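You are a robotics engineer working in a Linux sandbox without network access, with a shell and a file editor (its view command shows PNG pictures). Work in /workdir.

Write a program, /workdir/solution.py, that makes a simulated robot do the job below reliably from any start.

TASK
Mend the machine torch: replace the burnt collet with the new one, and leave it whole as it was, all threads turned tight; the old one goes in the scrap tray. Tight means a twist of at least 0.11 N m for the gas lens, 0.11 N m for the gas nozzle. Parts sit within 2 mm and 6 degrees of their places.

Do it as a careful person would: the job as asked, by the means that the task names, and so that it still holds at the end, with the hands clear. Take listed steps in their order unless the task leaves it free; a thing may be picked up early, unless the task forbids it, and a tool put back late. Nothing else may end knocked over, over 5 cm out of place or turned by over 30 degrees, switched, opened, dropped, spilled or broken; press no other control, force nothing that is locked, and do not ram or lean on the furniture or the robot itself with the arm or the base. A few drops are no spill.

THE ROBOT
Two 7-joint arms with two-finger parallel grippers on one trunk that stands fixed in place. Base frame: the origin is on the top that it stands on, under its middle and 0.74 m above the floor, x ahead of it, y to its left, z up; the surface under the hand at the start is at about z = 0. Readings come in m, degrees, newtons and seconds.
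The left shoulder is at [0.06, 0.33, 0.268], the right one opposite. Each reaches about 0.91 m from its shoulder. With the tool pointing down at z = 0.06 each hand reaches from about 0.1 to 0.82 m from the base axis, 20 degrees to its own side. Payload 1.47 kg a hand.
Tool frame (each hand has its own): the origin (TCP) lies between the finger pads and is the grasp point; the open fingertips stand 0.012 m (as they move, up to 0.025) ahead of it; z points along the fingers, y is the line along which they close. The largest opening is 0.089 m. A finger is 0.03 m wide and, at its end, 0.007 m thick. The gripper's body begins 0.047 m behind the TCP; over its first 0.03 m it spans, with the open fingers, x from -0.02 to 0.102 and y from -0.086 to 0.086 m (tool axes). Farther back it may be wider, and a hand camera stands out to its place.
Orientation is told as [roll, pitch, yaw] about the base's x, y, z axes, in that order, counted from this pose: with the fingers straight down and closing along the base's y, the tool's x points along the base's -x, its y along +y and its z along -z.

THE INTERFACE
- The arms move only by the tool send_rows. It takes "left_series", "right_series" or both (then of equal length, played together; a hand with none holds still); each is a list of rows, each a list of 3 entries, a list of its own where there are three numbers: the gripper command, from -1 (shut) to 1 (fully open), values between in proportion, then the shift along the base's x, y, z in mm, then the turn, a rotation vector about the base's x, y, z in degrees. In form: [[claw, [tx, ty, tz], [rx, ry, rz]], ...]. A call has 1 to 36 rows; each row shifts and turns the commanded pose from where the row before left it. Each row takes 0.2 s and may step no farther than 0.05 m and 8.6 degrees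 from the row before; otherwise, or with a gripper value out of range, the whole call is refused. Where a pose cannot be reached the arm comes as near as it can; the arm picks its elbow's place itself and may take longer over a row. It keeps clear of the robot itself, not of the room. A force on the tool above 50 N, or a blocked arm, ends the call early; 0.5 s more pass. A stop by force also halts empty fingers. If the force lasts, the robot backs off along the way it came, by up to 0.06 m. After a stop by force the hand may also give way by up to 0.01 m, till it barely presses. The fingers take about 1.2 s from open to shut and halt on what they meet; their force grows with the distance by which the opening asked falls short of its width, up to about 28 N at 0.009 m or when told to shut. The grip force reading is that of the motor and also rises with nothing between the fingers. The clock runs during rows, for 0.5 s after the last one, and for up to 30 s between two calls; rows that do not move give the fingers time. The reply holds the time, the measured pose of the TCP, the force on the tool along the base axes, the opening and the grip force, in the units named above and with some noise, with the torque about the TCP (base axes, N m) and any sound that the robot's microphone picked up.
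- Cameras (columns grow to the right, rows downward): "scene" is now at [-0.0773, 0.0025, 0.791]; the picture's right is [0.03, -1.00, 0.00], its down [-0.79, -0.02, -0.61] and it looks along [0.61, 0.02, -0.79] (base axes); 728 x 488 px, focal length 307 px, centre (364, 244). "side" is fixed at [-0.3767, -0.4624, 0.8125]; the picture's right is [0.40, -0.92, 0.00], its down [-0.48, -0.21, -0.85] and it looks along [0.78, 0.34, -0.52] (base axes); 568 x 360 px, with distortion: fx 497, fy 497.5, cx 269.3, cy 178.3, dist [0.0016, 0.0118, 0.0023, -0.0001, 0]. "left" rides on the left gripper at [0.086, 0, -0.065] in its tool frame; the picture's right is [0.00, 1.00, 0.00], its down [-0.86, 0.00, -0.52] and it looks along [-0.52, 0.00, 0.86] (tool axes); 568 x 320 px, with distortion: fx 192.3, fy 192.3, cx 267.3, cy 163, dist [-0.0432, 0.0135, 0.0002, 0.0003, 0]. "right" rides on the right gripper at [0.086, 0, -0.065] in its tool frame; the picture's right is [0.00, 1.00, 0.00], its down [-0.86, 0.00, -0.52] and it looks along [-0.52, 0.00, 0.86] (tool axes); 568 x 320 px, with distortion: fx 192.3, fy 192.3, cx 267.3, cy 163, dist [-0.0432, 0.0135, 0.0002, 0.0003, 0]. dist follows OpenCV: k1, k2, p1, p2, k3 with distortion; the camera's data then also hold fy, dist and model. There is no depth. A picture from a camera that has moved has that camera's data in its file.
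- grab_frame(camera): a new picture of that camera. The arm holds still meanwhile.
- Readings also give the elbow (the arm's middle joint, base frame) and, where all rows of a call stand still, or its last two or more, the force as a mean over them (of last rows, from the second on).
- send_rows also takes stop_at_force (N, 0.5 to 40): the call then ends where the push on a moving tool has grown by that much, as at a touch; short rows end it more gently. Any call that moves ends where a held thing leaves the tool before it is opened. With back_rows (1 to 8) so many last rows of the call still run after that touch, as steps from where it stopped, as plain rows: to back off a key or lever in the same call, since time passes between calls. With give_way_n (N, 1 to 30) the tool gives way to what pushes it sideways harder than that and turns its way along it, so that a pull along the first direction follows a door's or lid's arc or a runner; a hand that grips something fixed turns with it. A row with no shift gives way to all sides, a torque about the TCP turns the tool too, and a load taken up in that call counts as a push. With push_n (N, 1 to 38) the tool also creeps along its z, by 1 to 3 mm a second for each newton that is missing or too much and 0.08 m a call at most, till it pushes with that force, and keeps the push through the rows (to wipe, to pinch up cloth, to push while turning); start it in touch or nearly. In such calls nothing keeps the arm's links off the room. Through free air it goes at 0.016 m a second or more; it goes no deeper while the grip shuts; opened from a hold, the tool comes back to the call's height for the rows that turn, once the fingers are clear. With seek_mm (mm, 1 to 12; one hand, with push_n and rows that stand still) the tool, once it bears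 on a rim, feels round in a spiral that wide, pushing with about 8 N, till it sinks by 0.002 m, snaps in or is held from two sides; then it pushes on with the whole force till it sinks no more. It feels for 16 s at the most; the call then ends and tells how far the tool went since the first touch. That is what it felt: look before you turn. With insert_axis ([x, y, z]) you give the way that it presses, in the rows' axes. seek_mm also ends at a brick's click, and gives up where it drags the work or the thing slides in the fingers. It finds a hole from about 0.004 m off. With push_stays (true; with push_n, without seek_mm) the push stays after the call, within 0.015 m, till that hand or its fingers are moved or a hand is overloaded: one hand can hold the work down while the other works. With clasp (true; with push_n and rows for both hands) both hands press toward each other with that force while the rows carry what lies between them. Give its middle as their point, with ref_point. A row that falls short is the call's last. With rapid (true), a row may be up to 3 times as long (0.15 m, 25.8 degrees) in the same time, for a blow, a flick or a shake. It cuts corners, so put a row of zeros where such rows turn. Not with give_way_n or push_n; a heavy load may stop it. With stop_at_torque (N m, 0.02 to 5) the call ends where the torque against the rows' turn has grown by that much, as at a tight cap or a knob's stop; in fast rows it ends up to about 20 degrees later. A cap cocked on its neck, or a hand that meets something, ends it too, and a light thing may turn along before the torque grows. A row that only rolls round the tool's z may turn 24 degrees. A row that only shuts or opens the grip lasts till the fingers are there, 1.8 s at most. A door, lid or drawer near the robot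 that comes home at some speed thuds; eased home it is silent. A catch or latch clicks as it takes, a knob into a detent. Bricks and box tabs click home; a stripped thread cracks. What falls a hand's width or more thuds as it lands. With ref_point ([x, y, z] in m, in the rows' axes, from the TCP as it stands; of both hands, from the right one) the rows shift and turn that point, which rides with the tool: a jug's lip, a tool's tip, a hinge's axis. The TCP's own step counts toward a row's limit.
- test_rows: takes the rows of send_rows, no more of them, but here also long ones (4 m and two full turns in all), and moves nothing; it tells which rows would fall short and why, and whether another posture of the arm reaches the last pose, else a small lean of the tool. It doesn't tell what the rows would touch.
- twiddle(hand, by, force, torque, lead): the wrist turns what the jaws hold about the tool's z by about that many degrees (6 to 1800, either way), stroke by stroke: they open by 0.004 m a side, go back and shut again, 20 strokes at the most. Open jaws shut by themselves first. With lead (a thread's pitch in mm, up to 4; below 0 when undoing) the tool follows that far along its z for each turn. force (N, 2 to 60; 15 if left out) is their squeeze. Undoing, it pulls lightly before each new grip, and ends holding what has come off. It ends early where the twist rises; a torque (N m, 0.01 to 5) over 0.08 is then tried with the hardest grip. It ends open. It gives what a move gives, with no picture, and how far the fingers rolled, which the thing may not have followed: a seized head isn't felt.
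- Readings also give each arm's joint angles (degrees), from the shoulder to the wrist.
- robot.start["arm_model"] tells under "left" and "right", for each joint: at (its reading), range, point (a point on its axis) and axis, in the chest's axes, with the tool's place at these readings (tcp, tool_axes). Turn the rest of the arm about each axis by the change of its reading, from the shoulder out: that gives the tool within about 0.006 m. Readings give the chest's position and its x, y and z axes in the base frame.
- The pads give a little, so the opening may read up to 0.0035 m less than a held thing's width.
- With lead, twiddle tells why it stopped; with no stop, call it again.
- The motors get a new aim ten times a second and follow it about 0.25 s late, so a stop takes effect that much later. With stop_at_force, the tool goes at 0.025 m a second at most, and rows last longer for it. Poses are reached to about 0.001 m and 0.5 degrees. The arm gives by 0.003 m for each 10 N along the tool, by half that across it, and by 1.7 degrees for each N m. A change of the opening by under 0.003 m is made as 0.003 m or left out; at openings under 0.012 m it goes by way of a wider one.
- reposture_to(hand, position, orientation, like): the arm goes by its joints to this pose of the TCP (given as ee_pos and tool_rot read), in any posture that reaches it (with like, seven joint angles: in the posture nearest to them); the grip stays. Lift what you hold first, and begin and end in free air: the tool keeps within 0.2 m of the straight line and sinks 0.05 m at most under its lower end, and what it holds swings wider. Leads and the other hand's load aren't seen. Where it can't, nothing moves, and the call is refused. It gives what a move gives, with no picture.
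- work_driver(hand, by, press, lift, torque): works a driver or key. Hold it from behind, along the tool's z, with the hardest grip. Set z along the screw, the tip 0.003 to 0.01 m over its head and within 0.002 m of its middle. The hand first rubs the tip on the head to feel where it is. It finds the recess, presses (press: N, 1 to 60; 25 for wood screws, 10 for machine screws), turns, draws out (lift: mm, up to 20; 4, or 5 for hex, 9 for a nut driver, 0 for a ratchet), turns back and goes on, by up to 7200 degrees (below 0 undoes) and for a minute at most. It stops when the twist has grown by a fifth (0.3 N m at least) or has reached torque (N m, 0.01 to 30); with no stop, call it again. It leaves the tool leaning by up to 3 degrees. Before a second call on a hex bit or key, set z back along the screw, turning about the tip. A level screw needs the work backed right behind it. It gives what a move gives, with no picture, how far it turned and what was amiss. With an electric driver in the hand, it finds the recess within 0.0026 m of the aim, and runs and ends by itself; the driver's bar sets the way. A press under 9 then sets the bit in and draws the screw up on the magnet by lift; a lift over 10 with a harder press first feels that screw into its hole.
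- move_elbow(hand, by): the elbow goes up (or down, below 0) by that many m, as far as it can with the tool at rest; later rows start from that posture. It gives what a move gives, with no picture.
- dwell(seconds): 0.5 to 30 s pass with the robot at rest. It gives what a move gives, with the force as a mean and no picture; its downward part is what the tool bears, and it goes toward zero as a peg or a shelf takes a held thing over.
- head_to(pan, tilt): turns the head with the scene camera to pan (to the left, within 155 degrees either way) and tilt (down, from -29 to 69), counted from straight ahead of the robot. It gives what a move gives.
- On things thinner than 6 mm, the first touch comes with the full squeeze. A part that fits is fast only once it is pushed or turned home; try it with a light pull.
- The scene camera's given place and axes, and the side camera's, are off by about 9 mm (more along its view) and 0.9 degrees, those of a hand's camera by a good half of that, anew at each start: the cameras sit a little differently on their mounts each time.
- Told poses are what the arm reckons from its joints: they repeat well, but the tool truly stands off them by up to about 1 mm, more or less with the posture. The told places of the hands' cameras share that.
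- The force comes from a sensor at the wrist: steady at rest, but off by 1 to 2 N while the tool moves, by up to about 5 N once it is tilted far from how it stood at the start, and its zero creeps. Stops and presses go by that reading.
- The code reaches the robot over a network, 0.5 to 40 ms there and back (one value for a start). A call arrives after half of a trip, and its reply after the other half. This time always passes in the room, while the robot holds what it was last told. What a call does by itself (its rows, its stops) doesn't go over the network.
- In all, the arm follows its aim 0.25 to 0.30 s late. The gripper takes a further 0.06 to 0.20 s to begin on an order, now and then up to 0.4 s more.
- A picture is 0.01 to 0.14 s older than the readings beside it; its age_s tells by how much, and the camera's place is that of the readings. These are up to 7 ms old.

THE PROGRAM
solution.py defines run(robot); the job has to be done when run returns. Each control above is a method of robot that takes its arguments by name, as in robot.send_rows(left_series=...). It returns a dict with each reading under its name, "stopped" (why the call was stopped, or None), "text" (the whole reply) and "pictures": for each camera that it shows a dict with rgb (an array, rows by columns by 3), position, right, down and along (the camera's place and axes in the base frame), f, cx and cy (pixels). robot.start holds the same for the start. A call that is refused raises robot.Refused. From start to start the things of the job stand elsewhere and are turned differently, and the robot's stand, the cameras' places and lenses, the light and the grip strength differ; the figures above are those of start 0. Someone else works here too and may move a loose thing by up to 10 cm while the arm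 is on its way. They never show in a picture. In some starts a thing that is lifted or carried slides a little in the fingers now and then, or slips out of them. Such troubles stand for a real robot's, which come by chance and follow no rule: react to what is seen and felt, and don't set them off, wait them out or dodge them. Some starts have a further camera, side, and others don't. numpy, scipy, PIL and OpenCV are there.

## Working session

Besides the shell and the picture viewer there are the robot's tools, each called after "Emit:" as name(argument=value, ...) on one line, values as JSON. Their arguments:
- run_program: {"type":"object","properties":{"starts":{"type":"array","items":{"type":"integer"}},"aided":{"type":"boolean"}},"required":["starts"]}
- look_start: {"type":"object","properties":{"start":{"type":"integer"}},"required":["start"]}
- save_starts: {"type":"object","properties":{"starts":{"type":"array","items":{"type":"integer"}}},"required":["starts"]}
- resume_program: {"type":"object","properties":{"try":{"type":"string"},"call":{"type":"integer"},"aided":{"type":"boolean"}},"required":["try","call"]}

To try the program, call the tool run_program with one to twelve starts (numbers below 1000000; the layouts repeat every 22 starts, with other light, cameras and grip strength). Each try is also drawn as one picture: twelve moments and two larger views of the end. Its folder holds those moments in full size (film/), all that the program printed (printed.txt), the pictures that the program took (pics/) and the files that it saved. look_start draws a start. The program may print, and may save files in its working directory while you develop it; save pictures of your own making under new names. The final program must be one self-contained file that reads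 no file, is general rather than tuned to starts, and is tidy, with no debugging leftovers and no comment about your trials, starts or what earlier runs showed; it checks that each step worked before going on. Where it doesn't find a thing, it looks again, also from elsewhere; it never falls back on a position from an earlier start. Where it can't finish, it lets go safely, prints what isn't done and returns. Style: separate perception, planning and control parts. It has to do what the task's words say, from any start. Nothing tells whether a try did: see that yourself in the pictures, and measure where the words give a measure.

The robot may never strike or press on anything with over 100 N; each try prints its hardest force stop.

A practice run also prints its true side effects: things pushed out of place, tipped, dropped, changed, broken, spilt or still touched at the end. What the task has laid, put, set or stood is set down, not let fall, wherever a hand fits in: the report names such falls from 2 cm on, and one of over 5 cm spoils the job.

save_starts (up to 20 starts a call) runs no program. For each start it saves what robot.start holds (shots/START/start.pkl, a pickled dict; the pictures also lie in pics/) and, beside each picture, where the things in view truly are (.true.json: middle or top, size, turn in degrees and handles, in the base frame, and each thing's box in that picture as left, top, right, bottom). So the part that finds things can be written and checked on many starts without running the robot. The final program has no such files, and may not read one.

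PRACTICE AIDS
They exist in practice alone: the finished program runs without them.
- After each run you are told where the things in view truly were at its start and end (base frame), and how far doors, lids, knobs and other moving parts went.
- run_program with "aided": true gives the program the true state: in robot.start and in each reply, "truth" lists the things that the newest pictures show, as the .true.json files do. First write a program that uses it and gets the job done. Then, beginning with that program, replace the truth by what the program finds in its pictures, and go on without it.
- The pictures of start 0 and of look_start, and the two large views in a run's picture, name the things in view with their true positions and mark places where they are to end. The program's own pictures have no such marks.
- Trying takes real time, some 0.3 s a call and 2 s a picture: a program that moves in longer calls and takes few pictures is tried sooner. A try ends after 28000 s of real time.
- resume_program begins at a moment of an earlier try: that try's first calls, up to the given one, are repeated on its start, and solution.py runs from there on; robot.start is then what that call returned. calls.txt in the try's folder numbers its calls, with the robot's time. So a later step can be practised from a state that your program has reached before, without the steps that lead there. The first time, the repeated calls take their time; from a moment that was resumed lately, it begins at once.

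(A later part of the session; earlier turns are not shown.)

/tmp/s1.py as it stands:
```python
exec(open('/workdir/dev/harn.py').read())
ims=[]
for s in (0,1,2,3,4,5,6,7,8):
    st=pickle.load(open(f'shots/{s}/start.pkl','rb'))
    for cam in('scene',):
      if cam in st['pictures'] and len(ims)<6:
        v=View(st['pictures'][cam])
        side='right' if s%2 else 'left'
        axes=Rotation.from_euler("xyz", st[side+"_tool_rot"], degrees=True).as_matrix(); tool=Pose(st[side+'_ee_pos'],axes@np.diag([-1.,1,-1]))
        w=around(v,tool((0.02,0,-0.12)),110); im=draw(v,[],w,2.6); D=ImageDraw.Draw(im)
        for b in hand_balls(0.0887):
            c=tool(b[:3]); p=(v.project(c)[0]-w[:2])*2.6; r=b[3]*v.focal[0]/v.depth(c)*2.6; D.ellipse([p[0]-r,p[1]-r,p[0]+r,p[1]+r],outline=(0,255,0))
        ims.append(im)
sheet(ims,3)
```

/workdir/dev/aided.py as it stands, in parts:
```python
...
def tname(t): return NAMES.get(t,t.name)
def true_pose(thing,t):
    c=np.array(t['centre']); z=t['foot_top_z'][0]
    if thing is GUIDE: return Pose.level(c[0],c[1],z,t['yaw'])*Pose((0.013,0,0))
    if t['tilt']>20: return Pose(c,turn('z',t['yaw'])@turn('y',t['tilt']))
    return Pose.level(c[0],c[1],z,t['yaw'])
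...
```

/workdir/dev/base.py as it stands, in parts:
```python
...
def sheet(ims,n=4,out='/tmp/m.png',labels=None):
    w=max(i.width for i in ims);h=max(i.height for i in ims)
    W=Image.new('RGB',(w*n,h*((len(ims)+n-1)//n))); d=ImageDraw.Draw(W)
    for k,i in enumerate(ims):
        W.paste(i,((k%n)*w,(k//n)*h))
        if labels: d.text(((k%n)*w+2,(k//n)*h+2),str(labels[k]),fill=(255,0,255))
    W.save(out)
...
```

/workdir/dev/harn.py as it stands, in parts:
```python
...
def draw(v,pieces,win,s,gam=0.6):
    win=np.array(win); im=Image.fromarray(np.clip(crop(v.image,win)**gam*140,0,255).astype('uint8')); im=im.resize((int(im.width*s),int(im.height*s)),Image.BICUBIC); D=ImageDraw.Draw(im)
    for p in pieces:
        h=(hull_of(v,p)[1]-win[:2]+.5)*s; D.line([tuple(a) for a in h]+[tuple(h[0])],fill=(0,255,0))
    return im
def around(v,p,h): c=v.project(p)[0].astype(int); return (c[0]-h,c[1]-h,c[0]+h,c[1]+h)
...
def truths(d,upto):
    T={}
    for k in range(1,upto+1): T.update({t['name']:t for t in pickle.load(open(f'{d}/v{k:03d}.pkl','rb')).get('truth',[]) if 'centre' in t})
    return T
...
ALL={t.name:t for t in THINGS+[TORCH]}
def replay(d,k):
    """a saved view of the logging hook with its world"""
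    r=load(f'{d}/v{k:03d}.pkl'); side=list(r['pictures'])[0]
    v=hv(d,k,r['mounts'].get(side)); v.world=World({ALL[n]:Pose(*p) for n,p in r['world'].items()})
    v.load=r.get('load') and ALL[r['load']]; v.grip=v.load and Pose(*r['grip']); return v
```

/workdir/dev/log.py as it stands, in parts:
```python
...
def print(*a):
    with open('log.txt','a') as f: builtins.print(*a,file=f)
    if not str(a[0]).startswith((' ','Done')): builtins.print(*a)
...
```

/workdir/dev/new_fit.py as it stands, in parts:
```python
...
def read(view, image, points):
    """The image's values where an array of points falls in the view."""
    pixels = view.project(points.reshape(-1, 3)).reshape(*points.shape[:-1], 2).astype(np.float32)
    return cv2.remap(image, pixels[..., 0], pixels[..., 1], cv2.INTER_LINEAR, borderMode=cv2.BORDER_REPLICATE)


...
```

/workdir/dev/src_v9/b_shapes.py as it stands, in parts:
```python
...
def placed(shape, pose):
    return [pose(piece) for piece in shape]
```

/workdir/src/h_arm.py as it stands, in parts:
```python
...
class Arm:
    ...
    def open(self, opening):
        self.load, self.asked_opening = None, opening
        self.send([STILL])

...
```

```bash
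cd /workdir && cat src/f2_fallen* src/f3_eyes*; grep -n -A400 -m1 "has left the fingers" runs/044_start146857/log.txt | grep -v "travel/go" | cut -c1-220 | head -80; ls runs/044_start146857 | head -80
```

```text
def lookalikes(thing, colour):
    """The pieces of a thing that may pass for this colour."""
    vivid = colour in ("navy", "pink")
    if thing is LEAFLET or (isinstance(thing, Part) and not vivid):
        return thing.shape
    marks = [flat for flats in thing.marks.values() for flat in flats] if colour == "wiry" else []
    return [*thing.painted.get(colour, ()), *(() if vivid else thing.plain), *marks]


def flanks(view, things, window):
    """Where the view shows the sides of these things and not their tops."""
    pieces = [pose(piece) for thing, pose in things.items() for piece in thing.painted[thing.colour]]
    tops = [piece[piece[:, 2] > piece[:, 2].max() - 0.0005] for piece in pieces]
    return np.max([view.stencil([piece], window) - view.stencil([top], window) for piece, top in zip(pieces, tops)], 0)


def evidence(view, colour, others):
    """For each pixel, from -1 to 1, how much it tells of a thing of this colour that is none of the others."""
    window = (0, 0, *view.image.shape[1::-1])
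    alike = [pose(piece) for other, pose in others.items() for piece in lookalikes(other, colour)]
    unsure = np.maximum(view.stencil(view.own + alike, window), flanks(view, others, window) if colour == "wiry" else 0)
    unsure = cv2.dilate(unsure, np.ones((5, 5), np.uint8))
    hidden = view.stencil([piece for other in others.items() for piece in view.showing(*other, window)], window)
    return np.pad(((1 - unsure) * np.maximum(2 * view.mask(colour) - 1, 0.7 * hidden - 1))[1:-1, 1:-1], 1)


def read(view, image, points):
    """The image's values where a two-dimensional array of points falls in the view."""
    pixels = view.project(points.reshape(-1, 3)).reshape(*points.shape[:-1], 2)
    return sample(image, pixels, cv2.INTER_LINEAR)


def guises(part):
    """The ways in which the part may catch the eye when all of it is in the open, the surest first."""
    return (BARE_ELECTRODE, BARE_WIRE) if part is ELECTRODE else (part,)


def sightings(views, thing, others):
    """The (vote, place) pairs at which the views agree on a patch of the thing's colour, the likeliest first."""
    size, found, spots = np.sqrt(thing.areas.sum()), [], []
    sides = np.ptp(np.vstack(thing.painted[thing.colour]), axis=0)
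    ball = 0.3 * min(size, 1.5 * sides.min()) * np.vstack([np.eye(3), -np.eye(3), np.zeros(3)])
    signs = [(view, np.maximum(evidence(view, thing.colour, others), 0)) for view in views]
    for view, sign in signs:
        _, _, stats, middles = cv2.connectedComponentsWithStats((sign > 0.1).astype(np.uint8))
        for pixel, (_, _, width, height, area) in zip(middles[1:], stats[1:]):
            ray = np.vstack([view.lift(pixel, level) for level in np.arange(0.002, 0.15, 0.002)])
            scale = view.focal[0] / max(view.depth(ray[5]), 0.03)
            if 0.1 < area / (size * scale) ** 2 < 4 and np.hypot(width, height) > 0.25 * sides.max() * scale:
                votes = np.mean([read(*other, ray[:, None] + ball).mean(1) for other in signs], axis=0)
                votes *= 1 - 2 * ray[:, 2]
                found.append((votes.max(), np.average(ray, axis=0, weights=votes.astype(float) ** 8 + 1e-30)))
    for vote, spot in sorted(found, key=lambda entry: -entry[0]):
        if all(np.linalg.norm(spot - other) > 0.015 for _, other in spots):
            spots.append((vote, spot))
    return spots


class Hunt:
    """A random search for the pose, however turned, in which a thing near a spot best covers its colours."""

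    def __init__(self, views, thing, spot, others):
        self.views, self.thing, self.spot = views, thing, spot
        self.signs = {colour: [evidence(view, colour, others) for view in views] for colour in thing.skin}
        self.neighbours = [(other, pose.inverse()) for other, pose in others.items()
                           if other.distance(pose.inverse()([spot])) < 0.07]
        self.chance = np.random.default_rng(0)

    def cover(self, middles, turns, doubt=0.0):
        """For each pose: the area in view that covers the right colour less the rest, and all of that area.

        `doubt` is how much the area counts against it of which the pictures tell nothing.
        """
        axes, covered, whole = turns.as_matrix().transpose(0, 2, 1), 0.0, 0.0
        for colour, (points, normals) in self.thing.skin.items():
            points, normals = middles[:, None] + (points - self.thing.middle) @ axes, normals @ axes
            sunk = np.zeros(points[:, ::8].shape[:2], bool)
            for other, inward in self.neighbours:
                sunk |= other.distance(inward(points[:, ::8].reshape(-1, 3))).reshape(sunk.shape) < -0.0015
            for view, sign in zip(self.views, self.signs[colour]):
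                toward = view.camera.place - self.spot
                facing = np.maximum(normals @ toward / np.linalg.norm(toward), 0)
                tells = read(view, sign, points)
                covered += (facing * (tells - doubt * (1 - np.abs(tells)))).sum(1) - 8 * sunk.sum(1)
                whole += facing.sum(1)
        return covered, whole

    def score(self, pose):
        return float(np.divide(*self.cover(pose([self.thing.middle]), Rotation.from_matrix([pose.axes])))[0])

    def best(self, doubt, count=2400):
        """Starts from many poses. Round by round, the better ones found families of poses ever nearer to them."""
        corners, size = np.vstack(self.thing.shape) - self.thing.middle, 1
        middles, turns = np.tile(self.spot, (count, 1)), Rotation.from_quat(self.chance.normal(size=(count, 4)))
        for stage in range(12):
            middles[:, 2] = np.maximum(middles[:, 2], -(corners @ turns.as_matrix()[:, 2].T).min(0) - 0.001)
            families = self.cover(middles, turns, doubt)[0].reshape(-1, size)
            kept = np.argsort(-families.max(1))[:max(300 >> stage // 2, 12)]
            founders, size = kept * size + families.argmax(1)[kept], count // len(kept)
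            parents, reach = np.repeat(founders, size), 0.8 ** stage * np.tile(np.linspace(0, 1, size), len(kept))
            shifts, spins = self.chance.normal(size=(2, len(parents), 3)) * reach[:, None]
            middles, turns = middles[parents] + 0.005 * shifts, Rotation.from_rotvec(0.3 * spins) * turns[parents]
        return Pose(middles[0], turns[0].as_matrix()) * Pose(-self.thing.middle)


def fallen_pose(views, part, guise, spot, world):
    """The pose of a part that has come to rest near this spot, flat or leaning, and a score of up to 1."""
    others = world.without(part)
    hunt, options = Hunt(views, guise, spot, others), []
    spread = (0.002, 0.002, 0.002, 5, 5, 5 if part.symmetry else 0)

    def grounded(place, axes):
        return part.at_rest((*place[:2], GROUNDS[world.bearer(place)]), axes)

    for doubt in (0.0, 0.5, 1.0):
        free = hunt.best(doubt)
        if part is ELECTRODE and free.axes[2, 2] < -0.7:    # it can't stand on its point
            free = free * Pose((0, 0, part.height), turn("y", 180))
        middle = free(part.middle)
        flat = grounded(middle, part.levelled(free, part.attitudes))
        if part is ELECTRODE:   # without its band, other things may pass for a leaning wire
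            fits = [(flat if guise is BARE_WIRE else free, 0.0), (flat, 0.0)]
        else:
            fits = [measure(views, part, free, Pose(middle, free.axes), spread, others),
                    locate(views, part, flat, others)]
            if not doubt:       # a pale top may make a standing part look like a leaning one
                fits.append(locate(views, part, grounded(spot, part.levelled(free, [np.eye(3)])), others))
        options += [(hunt.score(pose) + share + favour, pose) for (pose, share), favour in zip(fits, (0, 0.15, 0.15))]
    pose = max(options, key=lambda option: option[0])[1]
    return pose.raised(max(-part.bottom(pose), 0)), hunt.score(pose)


ORIGINAL_PARTS = (OLD_COLLET, ELECTRODE, LENS, NOZZLE, GUIDE)


class Eyes:
    """Takes the pictures, and keeps the world and the grips in line with them."""

    def __init__(self, robot, world, arms):
        self.robot, self.world, self.arms, self.mounts = robot, world, arms, {}
        self.overview = None

    def view(self, camera, own):
        return View(self.robot.grab_frame(camera=camera)["pictures"][camera], self.mounts.get(camera), own)

    def hand(self, arm):
        return self.view(arm.side, finger_pieces(arm.tool, arm.opening))

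    def scene(self, place):
        tilt = np.degrees(np.arctan2(0.8, np.hypot(*place[:2]) + 0.08))
        self.robot.head_to(pan=heading(place), tilt=float(min(tilt, 68)))
        return self.view("scene", [link for arm in self.arms for link in arm.links])

    def find_torch(self):
        """Looks about with the head till it sees the torch, whose place is then known to a few centimetres."""
        whole = torch_with({part: Pose(part.seat) for part in ORIGINAL_PARTS})
        for bearing in (0, 45, -45, 90, -90):
            torch = Pose(turn("z", bearing) @ (0.5, 0, 0))
            for _ in range(2):
                self.overview = self.scene(torch.place)
                leaflet = find([self.overview], LEAFLET, {}, (0, 0), 1.1)
                torch = find([self.overview], whole, {LEAFLET: leaflet} if leaflet else {}, (0, 0), 1.0, least=0.5)
                if torch is None:
                    break
            else:
                self.world.update({TORCH: torch, **{part: torch * Pose(part.seat) for part in ORIGINAL_PARTS}})
                self.find_loose([self.overview], LEAFLET, torch.place, 0.7)
                return
        raise Trouble("the torch is nowhere to be seen")

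    def calibrate(self, side, views):
        """Finds how this hand's camera sits on its mount, and tells whether that worked."""
        fitted, rough = self.world.fitted(), self.world[TORCH]
        torch, others = torch_with(fitted), self.world.without(TORCH, *fitted)
        pose = rough if self.mounts else find(views, torch, others, rough.place, 0.08, least=0.5)
        if pose is None:
            return False
        mount, pose, share = calibrate(views, torch, pose, others)
        if share < 0.55:
            return False
        if not self.mounts:
            self.mounts["scene"] = sighting_mount(self.overview, rough(torch.middle), pose(torch.middle))
            self.overview.remount(self.mounts["scene"])
        self.mounts[side] = mount
        self.world.move(TORCH, pose)
        return True

    def find_loose(self, views, thing, near, radius, held=None, least=0.55):
        """Looks for a thing that stands on the bench, and tells whether it is found."""
        others = {**self.world.without(thing, *self.world.riders(thing)), **(held or {})}

        def faces_the_work(pose):
            return pose.inverse()(self.world[TORCH].place)[1] < 0

        pose = find(views, thing, others, near, radius, faces_the_work if thing is LEAFLET else None, least)
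        if pose is None:
            return False
        pose = locate(views, thing, pose, others)[0]
        if thing is HOLDER:
            pose = max(pose, pose * Pose.level(0, 0, 0, 180),
                       key=lambda option: agreement(views, thing, option, others, 0.004)[0])
        elif thing in self.world and thing.symmetry == 180 and abs(wrap(pose.yaw - self.world[thing].yaw)) > 90:
            pose = pose * Pose.level(0, 0, 0, 180)
        self.world.move(thing, pose)
        return True

    def leads(self, views, part, centre):
        """The spots round this centre at which a closer look may find the part."""
        spots = [pose(part.middle) for pose in self.world.sockets(part) if apart(pose.place, centre) < 0.08]
        for guise in guises(part):
            spots += [spot for vote, spot in sightings(views, guise, self.world.without(part))
                      if vote > (0.4 if guise is BARE_WIRE else 0.2) and apart(spot, centre) < 0.35][:4]
        return [*spots[:3], np.array([*centre[:2], 0.002]), *spots[3:]]

    def sighted(self, views, part, spot):
        """Yields the poses in which the part is seen near this spot, in a socket or however it has fallen."""
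        others = self.world.without(part)
        poses = [pose for pose in self.world.sockets(part) if apart(pose.place, spot) < 0.03]
        poses += [self.leaning(views)[0] for pose in poses if self.world.socket(pose) is HOLDER]
        score, pose = max(((agreement(views, part, pose, others, 0.002)[0] + outlined(views, part, pose, others), pose)
                           for pose in poses), key=lambda option: option[0], default=(0.0, None))
        if score > 0.68:
            yield pose
        for guise in guises(part):
            radius, least = (0.06, 0.3) if guise is BARE_WIRE else (0.1, 0.15)
            places = [place for vote, place in sightings(views, guise, others)
                      if vote > 0.5 and apart(place, spot) < radius]
            fits = [fallen_pose(views, part, guise, place, self.world) for place in places[:3]]
            for pose, score in sorted(fits, key=lambda fit: -fit[1]):
                if (score > least if part is ELECTRODE
                        else outlined(views, part, pose, others) > (0.33 if score > least else 0.65)):
                    yield pose

    def find_part(self, views, part, spot, plausible):
        """Looks for a part near this spot, and tells whether it is found."""
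        for pose in filter(plausible, self.sighted(views, part, spot)):
            self.world[part] = pose
            return True
        return False

    def misses(self, view, thing, held=None):
        """Whether the view shows the thing's place with neither its colours nor its outline."""
        others, pose = {**self.world.without(thing), **(held or {})}, self.world[thing]
        if thing is LENS and self.world.socket(pose):   # one view can't tell it from the brass under it
            return False
        thing = thing if upright(pose) else guises(thing)[0]
        score, weight, _ = likeness(view, thing, pose, others, 0.005)
        return weight > 0.15 and score < 0.35 and outlined([view], thing, pose, others) < 0.55

    def track(self, view, held=None):
        """Follows the things on the bench that someone has moved, and tells whether there are any."""
        moved = False
        for thing, pose in self.world.without(TORCH, LEAFLET).items():
            if upright(pose) and pose.place[2] < 0.002 and self.misses(view, thing, held):
                moved |= self.find_loose([view], thing, pose(thing.middle), 0.13, held, 0.65)
        return moved

    def follow_knocks(self, views, lost, spot):
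        """Follows the things near this spot that the lost part may have pushed a little aside as it fell."""
        for thing, pose in self.world.without(TORCH).items():
            if not isinstance(thing, Part) and thing.distance(pose.inverse()([spot])) < 0.08:
                others = self.world.without(thing, lost)
                fitted, share = locate(views, thing, pose, others)
                if share > max(0.35, outlined(views, thing, pose, others) + 0.1):
                    self.world.move(thing, fitted)

    def refine(self, views, thing, held=None):
        """Fits the place of a thing, or of the torch with what is on it, to these close views."""
        pose, parts = self.world[thing], self.world.fitted() if thing is TORCH else {}
        others = {**self.world.without(thing, *parts), **(held or {})}
        if thing is TORCH:
            pose, share = measure(views, torch_with(parts), pose, pose, (0.0015, 0.0015, 0, 0, 0, 0.5), others)
        else:
            pose, share = locate(views, thing, pose, others)
        if share > 0.35:
            self.world.move(thing, pose)
        return share > 0.35

    def leaning(self, views):
        """The pose of the electrode as it leans in the holder's hole, and the share of its outline found."""
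        hole = self.world.small_hole()
        return measure(views, ELECTRODE, hole, hole.raised(HOLE_DEPTH / 2), (0.0003, 0.0003, 0, 3, 3, 0),
                       self.world.without(ELECTRODE), FAR)

    def measure_lean(self, views):
        """Notes how the electrode leans in the holder's hole, and tells whether it is there."""
        self.world[ELECTRODE], share = self.leaning(views)
        return share > 0.35

    def check_grip(self, arm, view, pressed=False):
        """Corrects the grip by the picture. A part that has been `pressed` on something may lean.

        One picture can't tell a slide down from a shift toward the camera,
        so only a change that is too large for a shift counts as a slide.
        """
        pose = arm.tool * arm.grip
        found = (electrode_in_hand(view, pose, arm.tool, pressed) if arm.load is ELECTRODE
                 else part_in_hand(view, arm.load, pose, arm.tool, pressed, self.world))
        arm.grip = arm.tool.inverse() * found


188:Trying again, since the new collet has left the fingers.
189-      r transfer/free_hand/open 1 t 306.2 p [0.5968, -0.0745, 0.1771] e [ 0.1 -0.3  0. ] r [-0.1, 0.0, -150.0] F [-0.8, -0.1, -0.2] Tz 0.01 w 0.0119 j [-117, -35, 130, 88, 28, 68, -21] 
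190-      r free_hand/feel/follow 12 t 309.2 p [0.5965, -0.0747, 0.2278] e [-0.2 -0.5  0.7] r [-0.1, 0.0, -150.0] F [-0.5, -0.3, -0.1] Tz 0.01 w 0.0119 j [-117, -33, 128, 83, 27, 75, -20] 
192-   v025 right look_at
194-   v026 right look_at
196-   v027 right look_at
198-   v028 right look_at
200-   v029 right look_at
202-   v030 right look_at
203-   * find_part False new collet cpu 0.0
205-   v031 right look_at
207-   v032 right look_at
209-   v033 right look_at
210-   * find_part False new collet cpu 0.0
212-   v034 right look_at
214-   v035 right look_at
216-   v036 right look_at
218-   v037 right look_at
220-   v038 right look_at
222-   v039 right look_at
223-   * find_part False new collet cpu 0.0
225-   v040 right look_at
227-   v041 right look_at
229-   v042 right look_at
231-   v043 right look_at
233-   v044 right look_at
235-   v045 right look_at
236-   * find_part False new collet cpu 0.0
238-   v046 right look_at
240-   v047 right look_at
242-   v048 right look_at
243-   * KNOCK leaflet at [0.7567 0.2179 0.    ] yaw 12.9 lean 0.0 ERR [-0.3 -1.1 -0.5] tyaw 13.0 ttilt 0 -> leaflet at [0.7553 0.2186 0.    ] yaw 12.3 lean 0.0 ERR [-1.7 -0.4 -0.5] tyaw 13.0 ttilt 0
245-   v049 right look_at
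247-   v050 right look_at
249-   v051 right look_at
250-   * find_part False new collet cpu 0.0
252-   v052 right look_at
254-   v053 right look_at
256-   v054 right look_at
258-   v055 right look_at
260-   v056 right look_at
262-   v057 right look_at
263-   * find_part False new collet cpu 0.0
265-   v058 right look_at
267-   v059 right look_at
269-   v060 right look_at
271-   v061 right look_at
273-   v062 right look_at
275-   v063 right look_at
276-   * find_part False new collet cpu 0.0
278-   v064 right look_at
280-   v065 right look_at
282-   v066 right look_at
284-   v067 right look_at
286-   v068 right look_at
288-   v069 right look_at
289-   * find_part False new collet cpu 0.0
291-   v070 right look_at
293-   v071 right look_at
296-   v072 left look_round
298-   v073 left look_round
300-   v074 left look_round
302-   v075 left look_round
304-   v076 left look_round
305-   * calibrate True torch at [ 0.6012 -0.0746  0.    ] yaw 0.1 lean 0.0 ERR [1.2 0.4] cpu 0.5
307-   v077 left look_at
309-   v078 left look_at
310-   * find_part False new collet cpu 0.0
312-   v079 left look_at
314-   v080 left look_at
316-   v081 left look_at
318-   v082 left look_at
320-   v083 left look_at
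322-   v084 left look_at
323-   * find_part False new collet cpu 0.0
325-   v085 left look_at
327-   v086 left look_at
329-   v087 left look_at
331-   v088 left look_at
333-   v089 left look_at
calls.txt
film
film.png
log.txt
pics
printed.txt
solution.py
v001.pkl
v002.pkl
v003.pkl
v004.pkl
v005.pkl
v006.pkl
v007.pkl
v008.pkl
v009.pkl
v010.pkl
v011.pkl
v012.pkl
v013.pkl
v014.pkl
v015.pkl
v016.pkl
v017.pkl
v018.pkl
v019.pkl
v020.pkl
v021.pkl
v022.pkl
v023.pkl
v024.pkl
v025.pkl
v026.pkl
v027.pkl
v028.pkl
v029.pkl
v030.pkl
v031.pkl
v032.pkl
v033.pkl
v034.pkl
v035.pkl
v036.pkl
v037.pkl
v038.pkl
v039.pkl
v040.pkl
v041.pkl
v042.pkl
v043.pkl
v044.pkl
v045.pkl
v046.pkl
v047.pkl
v048.pkl
v049.pkl
v050.pkl
v051.pkl
v052.pkl
v053.pkl
v054.pkl
v055.pkl
v056.pkl
v057.pkl
v058.pkl
v059.pkl
v060.pkl
v061.pkl
v062.pkl
v063.pkl
v064.pkl
v065.pkl
v066.pkl
v067.pkl
v068.pkl
v069.pkl
v070.pkl
v071.pkl
v072.pkl
v073.pkl
```

```bash
cd /workdir && cat dev/harn.py dev/s1.py; cat src/c_things*
```

```text
exec(open('/workdir/dev/base.py').read())
exec(open('/workdir/dev/log.py').read().split('# ---- hooks')[0])
import sys
RUNS=sorted(glob.glob('/workdir/runs/018_start*')+glob.glob('/workdir/runs/020_start*'))
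THINGS=[HOLDER,TRAY,SLOTTED_BLOCK,LEAFLET,NEW_COLLET,OLD_COLLET,ELECTRODE,LENS,NOZZLE,GUIDE]
BYNAME={t.name:t for t in THINGS}
def without(W,*l): return {t:p for t,p in W.items() if t not in l}
def hv(d,k,mount=None):
    r=load(f'{d}/v{k:03d}.pkl')
    if 'tool' in r:
        tool=Pose(*r['tool']); v=View(r['pic'],mount,finger_pieces(tool,r['opening'])); v.tool=tool
    else: v=View(r['pic'],mount)
    v.r=r; v.side=list(r['pictures'])[0]; v.k=k; return v
def draw(v,pieces,win,s,gam=0.6):
    win=np.array(win); im=Image.fromarray(np.clip(crop(v.image,win)**gam*140,0,255).astype('uint8')); im=im.resize((int(im.width*s),int(im.height*s)),Image.BICUBIC); D=ImageDraw.Draw(im)
    for p in pieces:
        h=(hull_of(v,p)[1]-win[:2]+.5)*s; D.line([tuple(a) for a in h]+[tuple(h[0])],fill=(0,255,0))
    return im
def around(v,p,h): c=v.project(p)[0].astype(int); return (c[0]-h,c[1]-h,c[0]+h,c[1]+h)
def err(a,b): return np.round([*(1000*(a.place-b.place)[:2]),wrap(a.yaw-b.yaw)],1)
def cal(d):
    c=pickle.load(open(d+'/cal.pkl','rb')); c['torch']=Pose(*c['torch']); return c
def index(d):
    out=[]
    for f in sorted(glob.glob(d+'/v*.pkl')):
        r=pickle.load(open(f,'rb')); out.append((int(f[-7:-4]),list(r['pictures'])[0],r['tag'],r.get('load')))
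    return out
def truths(d,upto):
    T={}
    for k in range(1,upto+1): T.update({t['name']:t for t in pickle.load(open(f'{d}/v{k:03d}.pkl','rb')).get('truth',[]) if 'centre' in t})
    return T
def states(d):
    """yield (view, world from truth-ish) for each hand view after calibration"""
    c=cal(d); T=truths(d,7); idx=index(d)
    for k,side,tag,ld in idx:
        r=pickle.load(open(f'{d}/v{k:03d}.pkl','rb')); now={t['name']:t for t in r.get('truth',[]) if 'centre' in t}; T.update(now)
        if k<8 or side!=c['side']: continue
        W={TORCH:c['torch']}
        for th in THINGS:
            if tname(th) in T and th.name!=ld:
                p=true_pose(th,T[tname(th)])
                if isinstance(th,Part) and apart(p.place,c['torch'](th.seat))<0.004 and p.place[2]>0.08: p=c['torch']*Pose(th.seat)
                W[th]=p
        yield k,tag,ld and BYNAME[ld],W,now,c
ALL={t.name:t for t in THINGS+[TORCH]}
def replay(d,k):
    """a saved view of the logging hook with its world"""
    r=load(f'{d}/v{k:03d}.pkl'); side=list(r['pictures'])[0]
    v=hv(d,k,r['mounts'].get(side)); v.world=World({ALL[n]:Pose(*p) for n,p in r['world'].items()})
    v.load=r.get('load') and ALL[r['load']]; v.grip=v.load and Pose(*r['grip']); return v
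exec(open('/workdir/dev/surv.py').read())
d='/workdir/runs/'+sys.argv[1]; part=ALL[sys.argv[2]]; ks=list(map(int,sys.argv[3].split(',')))
vs=[replay(d,k) for k in ks]; W=vs[-1].world; others=W.without(part)
T=truths(d,ks[-1]); t=T[tname(part)]; print(t['centre'],t['yaw'],t['tilt'])
ims=[]
for guise in guises(part):
    S=sightings(vs,guise,others); print([(round(float(a),2),np.round(p,3).tolist()) for a,p in S[:4]])
    for a,p in S[:2]:
        pose,score=fallen_pose(vs,part,guise,p,W); print(' fit',pose.place,round(angle(pose.axes[:,2],UP)),round(score,2),'outl',round(outlined(vs,part,pose,others),2))
        ims+=[draw(v,placed(part.shape,pose),around(v,t['centre'],36),4) for v in vs]
        break
if not ims: ims=[draw(v,[],around(v,t['centre'],36),4) for v in vs]
ims+=[Image.fromarray(np.uint8(255*crop(v.mask(part.colour),around(v,t['centre'],36)))).resize((288,288)) for v in vs]
sheet(ims,6)
def disc(radius, x, z):
    return lathed((radius, z), sides=16) + (x, 0, 0)


@dataclass(frozen=True, eq=False)
class Thing:
    """A thing in its own frame: the origin in the middle of its foot, z up."""
    name: str
    painted: dict           # its pieces by their colour, the main colour first
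    plain: tuple = ()       # pieces whose colour tells nothing
    marks: dict = field(default_factory=dict)   # flat patches on its top, by their colour
    symmetry: float = 360   # the turn after which it looks the same; 0 if it is round

    @property
    def colour(self):
        return next(iter(self.painted))

    @cached_property
    def shape(self):
        return [piece for pieces in self.painted.values() for piece in pieces] + list(self.plain)

    @cached_property
    def areas(self):
        """The mean silhouette of each piece of the main colour."""
        return np.array([ConvexHull(piece).area / 4 for piece in self.painted[self.colour]])

    @cached_property
    def middle(self):
        middles = [(piece.min(0) + piece.max(0)) / 2 for piece in self.painted[self.colour]]
        return np.average(middles, axis=0, weights=self.areas)

    @cached_property
    def height(self):
        return float(np.vstack(self.shape)[:, 2].max())

    @cached_property
    def faces(self):
        return [np.unique(ConvexHull(piece).equations.round(6), axis=0) for piece in self.shape]

    @cached_property
    def skin(self):
        """For each colour: points strewn evenly over its surface, and their outward normals."""
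        hulls = {colour: [ConvexHull(piece) for piece in pieces] for colour, pieces in self.painted.items()}
        sizes = {colour: np.sqrt(sum(hull.area for hull in hulls[colour])) for colour in hulls}
        skin = {}
        for colour, size in sizes.items():
            corners = np.vstack([hull.points[hull.simplices] for hull in hulls[colour]])
            sides = corners[:, 1:] - corners[:, :1]
            ends = np.cumsum(np.linalg.norm(np.cross(sides[:, 0], sides[:, 1]), axis=1))
            count = int(400 * size / sum(sizes.values()))   # so a small colour counts for more than its area
            faces = np.searchsorted(ends, (np.arange(count) + 0.5) * ends[-1] / count)
            shares = np.outer(np.arange(count), (0.7549, 0.5698)) % 1
            shares = np.where(shares.sum(1, keepdims=True) > 1, 1 - shares, shares)
            points = corners[faces, 0] + (shares[..., None] * sides[faces]).sum(1)
            normals = np.vstack([hull.equations[:, :3] for hull in hulls[colour]])[faces]
            for point, normal, gap in zip(points, normals, self.distance(points + 0.0002 * normals)):
                marks = [mark for mark, discs in self.marks.items() for flat in discs
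                         if np.linalg.norm(point - flat.mean(0)) < np.ptp(flat[:, 0]) / 2]
                if gap > 0:
                    skin.setdefault(marks[0] if marks else colour, []).append((point, normal))
        return {colour: np.swapaxes(pairs, 0, 1) for colour, pairs in skin.items()}

    def distance(self, points):
        """How far each point of its own frame lies outside it, never overstated."""
        return np.min([(points @ faces[:, :3].T + faces[:, 3]).max(1) for faces in self.faces], axis=0)


@dataclass(frozen=True, eq=False)
class Part(Thing):
    """A thing that belongs on the torch."""
    symmetry: float = 0
    seat: tuple = ()        # its origin in the torch's frame
    pinch: float = 0.0      # the fingertips' height over its foot in an upright grasp
    holds: tuple = ()       # how far from its foot it may be taken when it has fallen
    taper: float = 0.0      # how much narrower than its widest it may be there
    entry: float = 0.0      # how far over its seat it is free to move sideways
    thread: float = 0.0     # the length of its thread
    sides: tuple = (turn("y", 90),)     # how it is turned when it lies

    @property
    def attitudes(self):
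        """Every way in which it may rest."""
        return np.eye(3), turn("y", 180), *self.sides

    def ends(self, direction):
        """Where fingers that shut along this direction of its own frame meet it."""
        reach = np.vstack(self.painted[self.colour]) @ direction
        return np.array([reach.min(), reach.max()])

    def span(self, direction):
        return float(np.ptp(self.ends(direction)))

    def top(self, pose):
        return float(pose(np.vstack(self.shape))[:, 2].max())

    def bottom(self, pose):
        return float(pose(np.vstack(self.shape))[:, 2].min())

    def unspun(self, pose):
        """The same pose, with a round part spun about its axis till its y is level."""
        axis = pose.axes[:, 2]
        return pose if self.symmetry else Pose(pose.place, turn("z", heading(axis)) @ turn("y", angle(axis, UP)))

    def at_rest(self, spot, axes):
        """Its pose when it is turned like this and rests on a spot of level ground."""
        pose = Pose(axes=axes)
        return pose.shifted(np.subtract(spot, (*pose(self.middle)[:2], self.bottom(pose))))

    def levelled(self, pose, sides):
        """How it is turned once it has tipped from this pose onto the nearest of these sides."""
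        axes = self.unspun(pose).axes
        return swung(max((axes @ side[2] for side in sides), key=lambda vector: vector[2]), UP) @ axes


THREAD_PITCH = 0.0015
COLLET = [lathed((0.0031, 0), (0.0043, 0.0012), (0.0043, 0.021)), lathed((0.0064, 0.021), (0.0064, 0.031))]
GUIDE = Part("wire guide",
             {"navy": [block((-0.012, 0.012), (-0.018, 0.018), (0, 0.026)),
                       block((-0.0044, 0.0059), (-0.005, 0.005), (0.026, 0.056))],
              "brass": [rod((-0.005, 0.0527), (-0.0235, 0.061), 0.003)]},
             (rod((0.013, 0.0445), (0.006, 0.0477), 0.003), rod((-0.0235, 0.061), (-0.0385, 0.068), 0.002)),
             symmetry=360, seat=(0.047, 0, 0.085), pinch=0.010, holds=(0.014, 0.022, 0.006), entry=0.017,
             sides=(turn("y", 90), turn("y", -69), turn("x", 90), turn("x", -90)))
NOZZLE = Part("gas nozzle", {"pink": [lathed((0.018, 0), (0.018, 0.0374), (0.0105, 0.054))]},
              marks={"dark": [disc(0.007, 0, 0.054)]},
              seat=(0, 0, 0.091), pinch=0.011, holds=(0.022, 0.033, 0.008), entry=0.062, thread=0.0045)
LENS = Part("gas lens", {"brass": [lathed((0.011, 0), (0.011, 0.026))]}, (lathed((0.0095, 0.025), (0.0095, 0.026)),),
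            {"grey": [disc(0.0095, 0, 0.026)]},
            seat=(0, 0, 0.099), pinch=0.006, holds=(0.013, 0.022, 0.004), entry=0.054, thread=0.0045)
ELECTRODE = Part("electrode", {"dim": [lathed((0.001, 0), (0.002, 0.0013), (0.002, 0.033), sides=12),
                                       lathed((0.002, 0.033), (0.002, 0.060), (0.0003, 0.067), sides=12)]},
                 seat=(0, 0, 0.085), pinch=0.040, holds=(0.049, 0.057, 0.035, 0.020, 0.008), entry=0.032)
BAND = (0, 0, 0.003)    # the middle of the violet band at the electrode's foot
BARE_ELECTRODE = Thing("bare electrode", {"violet": [lathed((0.0017, 0.001), (0.002, 0.005), sides=12)],
                                          "wiry": [lathed((0.0015, 0.005), (0.0015, 0.062), sides=12)]})
BARE_WIRE = Thing("bare wire", dict(reversed(BARE_ELECTRODE.painted.items())))
OLD_COLLET = Part("burnt collet", {"dark": COLLET},
                  seat=(0, 0, 0.086), pinch=0.0225, holds=(0.026, 0.005), taper=0.0042, entry=0.020,
                  sides=(turn("y", 84),))
NEW_COLLET = replace(OLD_COLLET, name="new collet", painted={"copper": COLLET})

# The torch without its loose parts, on its plate; x points to the wire guide's bracket.
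TORCH = Thing("torch",
              {"blue": [np.vstack([block((-0.060, 0.070), (-0.045, 0.045), (0, 0.0104)),
                                   block((-0.0584, 0.0684), (-0.0434, 0.0434), (0.012,))])],
               "brass": [lathed((0.014, 0.091), (0.014, 0.098)), lathed((0.008, 0.098), (0.008, 0.106))]},
              (lathed((0.028, 0.012), (0.028, 0.036)), lathed((0.019, 0.036), (0.019, 0.091)),
               block((0.015, 0.060), (-0.013, 0.013), (0.068, 0.078)),
               block((0.034, 0.060), (-0.019, 0.019), (0.078, 0.085)),
               *(lathed((0.005, 0.012), (0.004, 0.0145), sides=8) + (x, y, 0)
                 for x in (-0.0487, 0.0588) for y in (-0.034, 0.034))))
HOLDER = Thing("spares holder", {"cream": [block((-0.075, 0.075), (-0.025, 0.025), (0, 0.030))]},
               marks={"dim": [disc(0.003, 0.05, 0.030), disc(0.005, 0, 0.030), disc(0.005, -0.05, 0.030)]},
               symmetry=180)
TRAY = Thing("scrap tray",
             {"red": [block((-0.060, 0.060), (-0.045, 0.045), (0, 0.004)),
                      *(block((0.056 * side, 0.060 * side), (-0.045, 0.045), (0, 0.025)) for side in (-1, 1)),
                      *(block((-0.060, 0.060), (0.041 * side, 0.045 * side), (0, 0.025)) for side in (-1, 1))]},
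             symmetry=180)
SLOTTED_BLOCK = Thing("slotted block", {"red": [block((-0.028, 0.028), (0.003, 0.0205), (0, 0.028)),
                                                block((-0.028, 0.028), (-0.0205, 0.003), (0, 0.006))]})
LEAFLET = Thing("leaflet",
                {"paper": [np.vstack([block((-0.21, 0.21), (-0.096, -0.093), (0,)),
                                      block((-0.21, 0.21), (0.042, 0.046), (0.265,))]),
                           block((-0.21, 0.21), (-0.093, 0.096), (0, 0.003))]})
SNAG = Thing("spot to keep away from", {"grey": [block((-0.01, 0.01), (-0.01, 0.01), (-0.002, 0))]})
BENCH = Thing("bench", {"grey": [block((-2, 2), (-2, 2), (-1, 0))]})
HEAD_POST = Thing("head post", {"dark": [lathed((0.065, 0), (0.065, 0.02), sides=12),
                                         np.vstack([lathed((0.038, 0), (0.038, 0.8), sides=12),
                                                    block((-0.2,), (-0.16, 0.16), (0, 0.8))])]})
ARM_FOOT = Thing("arm's foot", {"white": [lathed((0.078, 0), (0.078, 0.2), sides=12)]})
RESTING_ARM = Thing("resting arm", {"white": [lathed((0.085, 0), (0.135, 0.2), (0.135, 0.6), sides=12)]})
HOLE_DEPTH = 0.024
GROUNDS = {None: 0.0, TRAY: 0.004, TORCH: 0.012, HOLDER: 0.030}     # the height at which each bears a loose part


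def torch_with(parts):
    """The torch with these parts (part: pose in its frame) on it, as one thing."""
    painted, plain = {colour: list(pieces) for colour, pieces in TORCH.painted.items()}, list(TORCH.plain)
    for part, pose in parts.items():
        plain += placed(part.plain, pose)
        for colour, pieces in part.painted.items():
            (painted.setdefault(colour, []) if colour in HUES else plain).extend(placed(pieces, pose))
    return Thing("torch", painted, tuple(plain))


class World(dict):
    """The pose of each thing that is not in a hand."""

    def without(self, *things):
        return {thing: pose for thing, pose in self.items() if thing not in things}

    def seat(self, part):
        return self[TORCH] * Pose(part.seat)

    def small_hole(self):
        """The electrode's pose in the holder."""
        return self[HOLDER] * Pose((0.05, 0, HOLDER.height - HOLE_DEPTH))

    def sockets(self, part):
        """The poses in which the torch or the holder may hold this part."""
        return [self.seat(part), *([self.seat(part).raised(part.thread)] if part.thread else []),
                *([self.small_hole()] if part is ELECTRODE else [])]

    def bearer(self, place):
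        """The thing that this place lies in or over; None for the bare bench."""
        for thing in (TORCH, HOLDER, TRAY):
            if thing in self and np.all(np.abs(self[thing].inverse()(place) - thing.shape[0].mean(0))[:2]
                                        < np.ptp(thing.shape[0], axis=0)[:2] / 2):
                return thing
        return None

    def socket(self, pose):
        """The thing that holds a part with this pose on a seat or in a hole; None if the part is loose."""
        bearer, height = self.bearer(pose.place), pose.place[2]
        if bearer is TORCH:
            held = height > 0.05 and min(apart(pose.place, self.seat(part).place) for part in (LENS, GUIDE)) < 0.006
        else:
            held = bearer is HOLDER and height < 0.02
        return bearer if held and upright(pose) else None

    def riders(self, thing):
        return [part for part, pose in self.items() if isinstance(part, Part) and self.bearer(pose.place) is thing]

    def fitted(self):
        """The parts that sit on the torch, with their poses in its frame."""
        return {part: self[TORCH].inverse() * self[part] for part in self.riders(TORCH) if self.socket(self[part])}

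    def move(self, thing, pose):
        """Notes a thing's new pose; the parts that it bears go with it."""
        for part in self.riders(thing):
            self[part] = pose * self[thing].inverse() * self[part]
        self[thing] = pose
```

```bash
cd /workdir && cat > dev/s2.py <<'E'
exec(open('/workdir/dev/surv.py').read())
d='/workdir/runs/'+sys.argv[1]; part=ALL[sys.argv[2]]; ks=list(map(int,sys.argv[3].split(','))); h=int(sys.argv[4]) if len(sys.argv)>4 else 50
T=truths(d,ks[-1]); t=T[tname(part)]; print(t)
ims=[]
for k in ks:
    v=replay(d,k)
    ims.append(draw(v,placed(part.shape,true_pose(part,t))[:0],around(v,t['centre'],h),144/h))
sheet(ims,6)
E
OMP_NUM_THREADS=1 python dev/s2.py 044_start146857 "new collet" 25,26,27,28,29,30,31,32,33,37,38,39,43,44,45,49,50,51
```

```text
{'name': 'new collet', 'centre': [0.56, -0.104, 0.017], 'size': [0.013, 0.013, 0.031], 'yaw': -12.0, 'tilt': 85, 'foot_top_z': [0.008, 0.027]}
```

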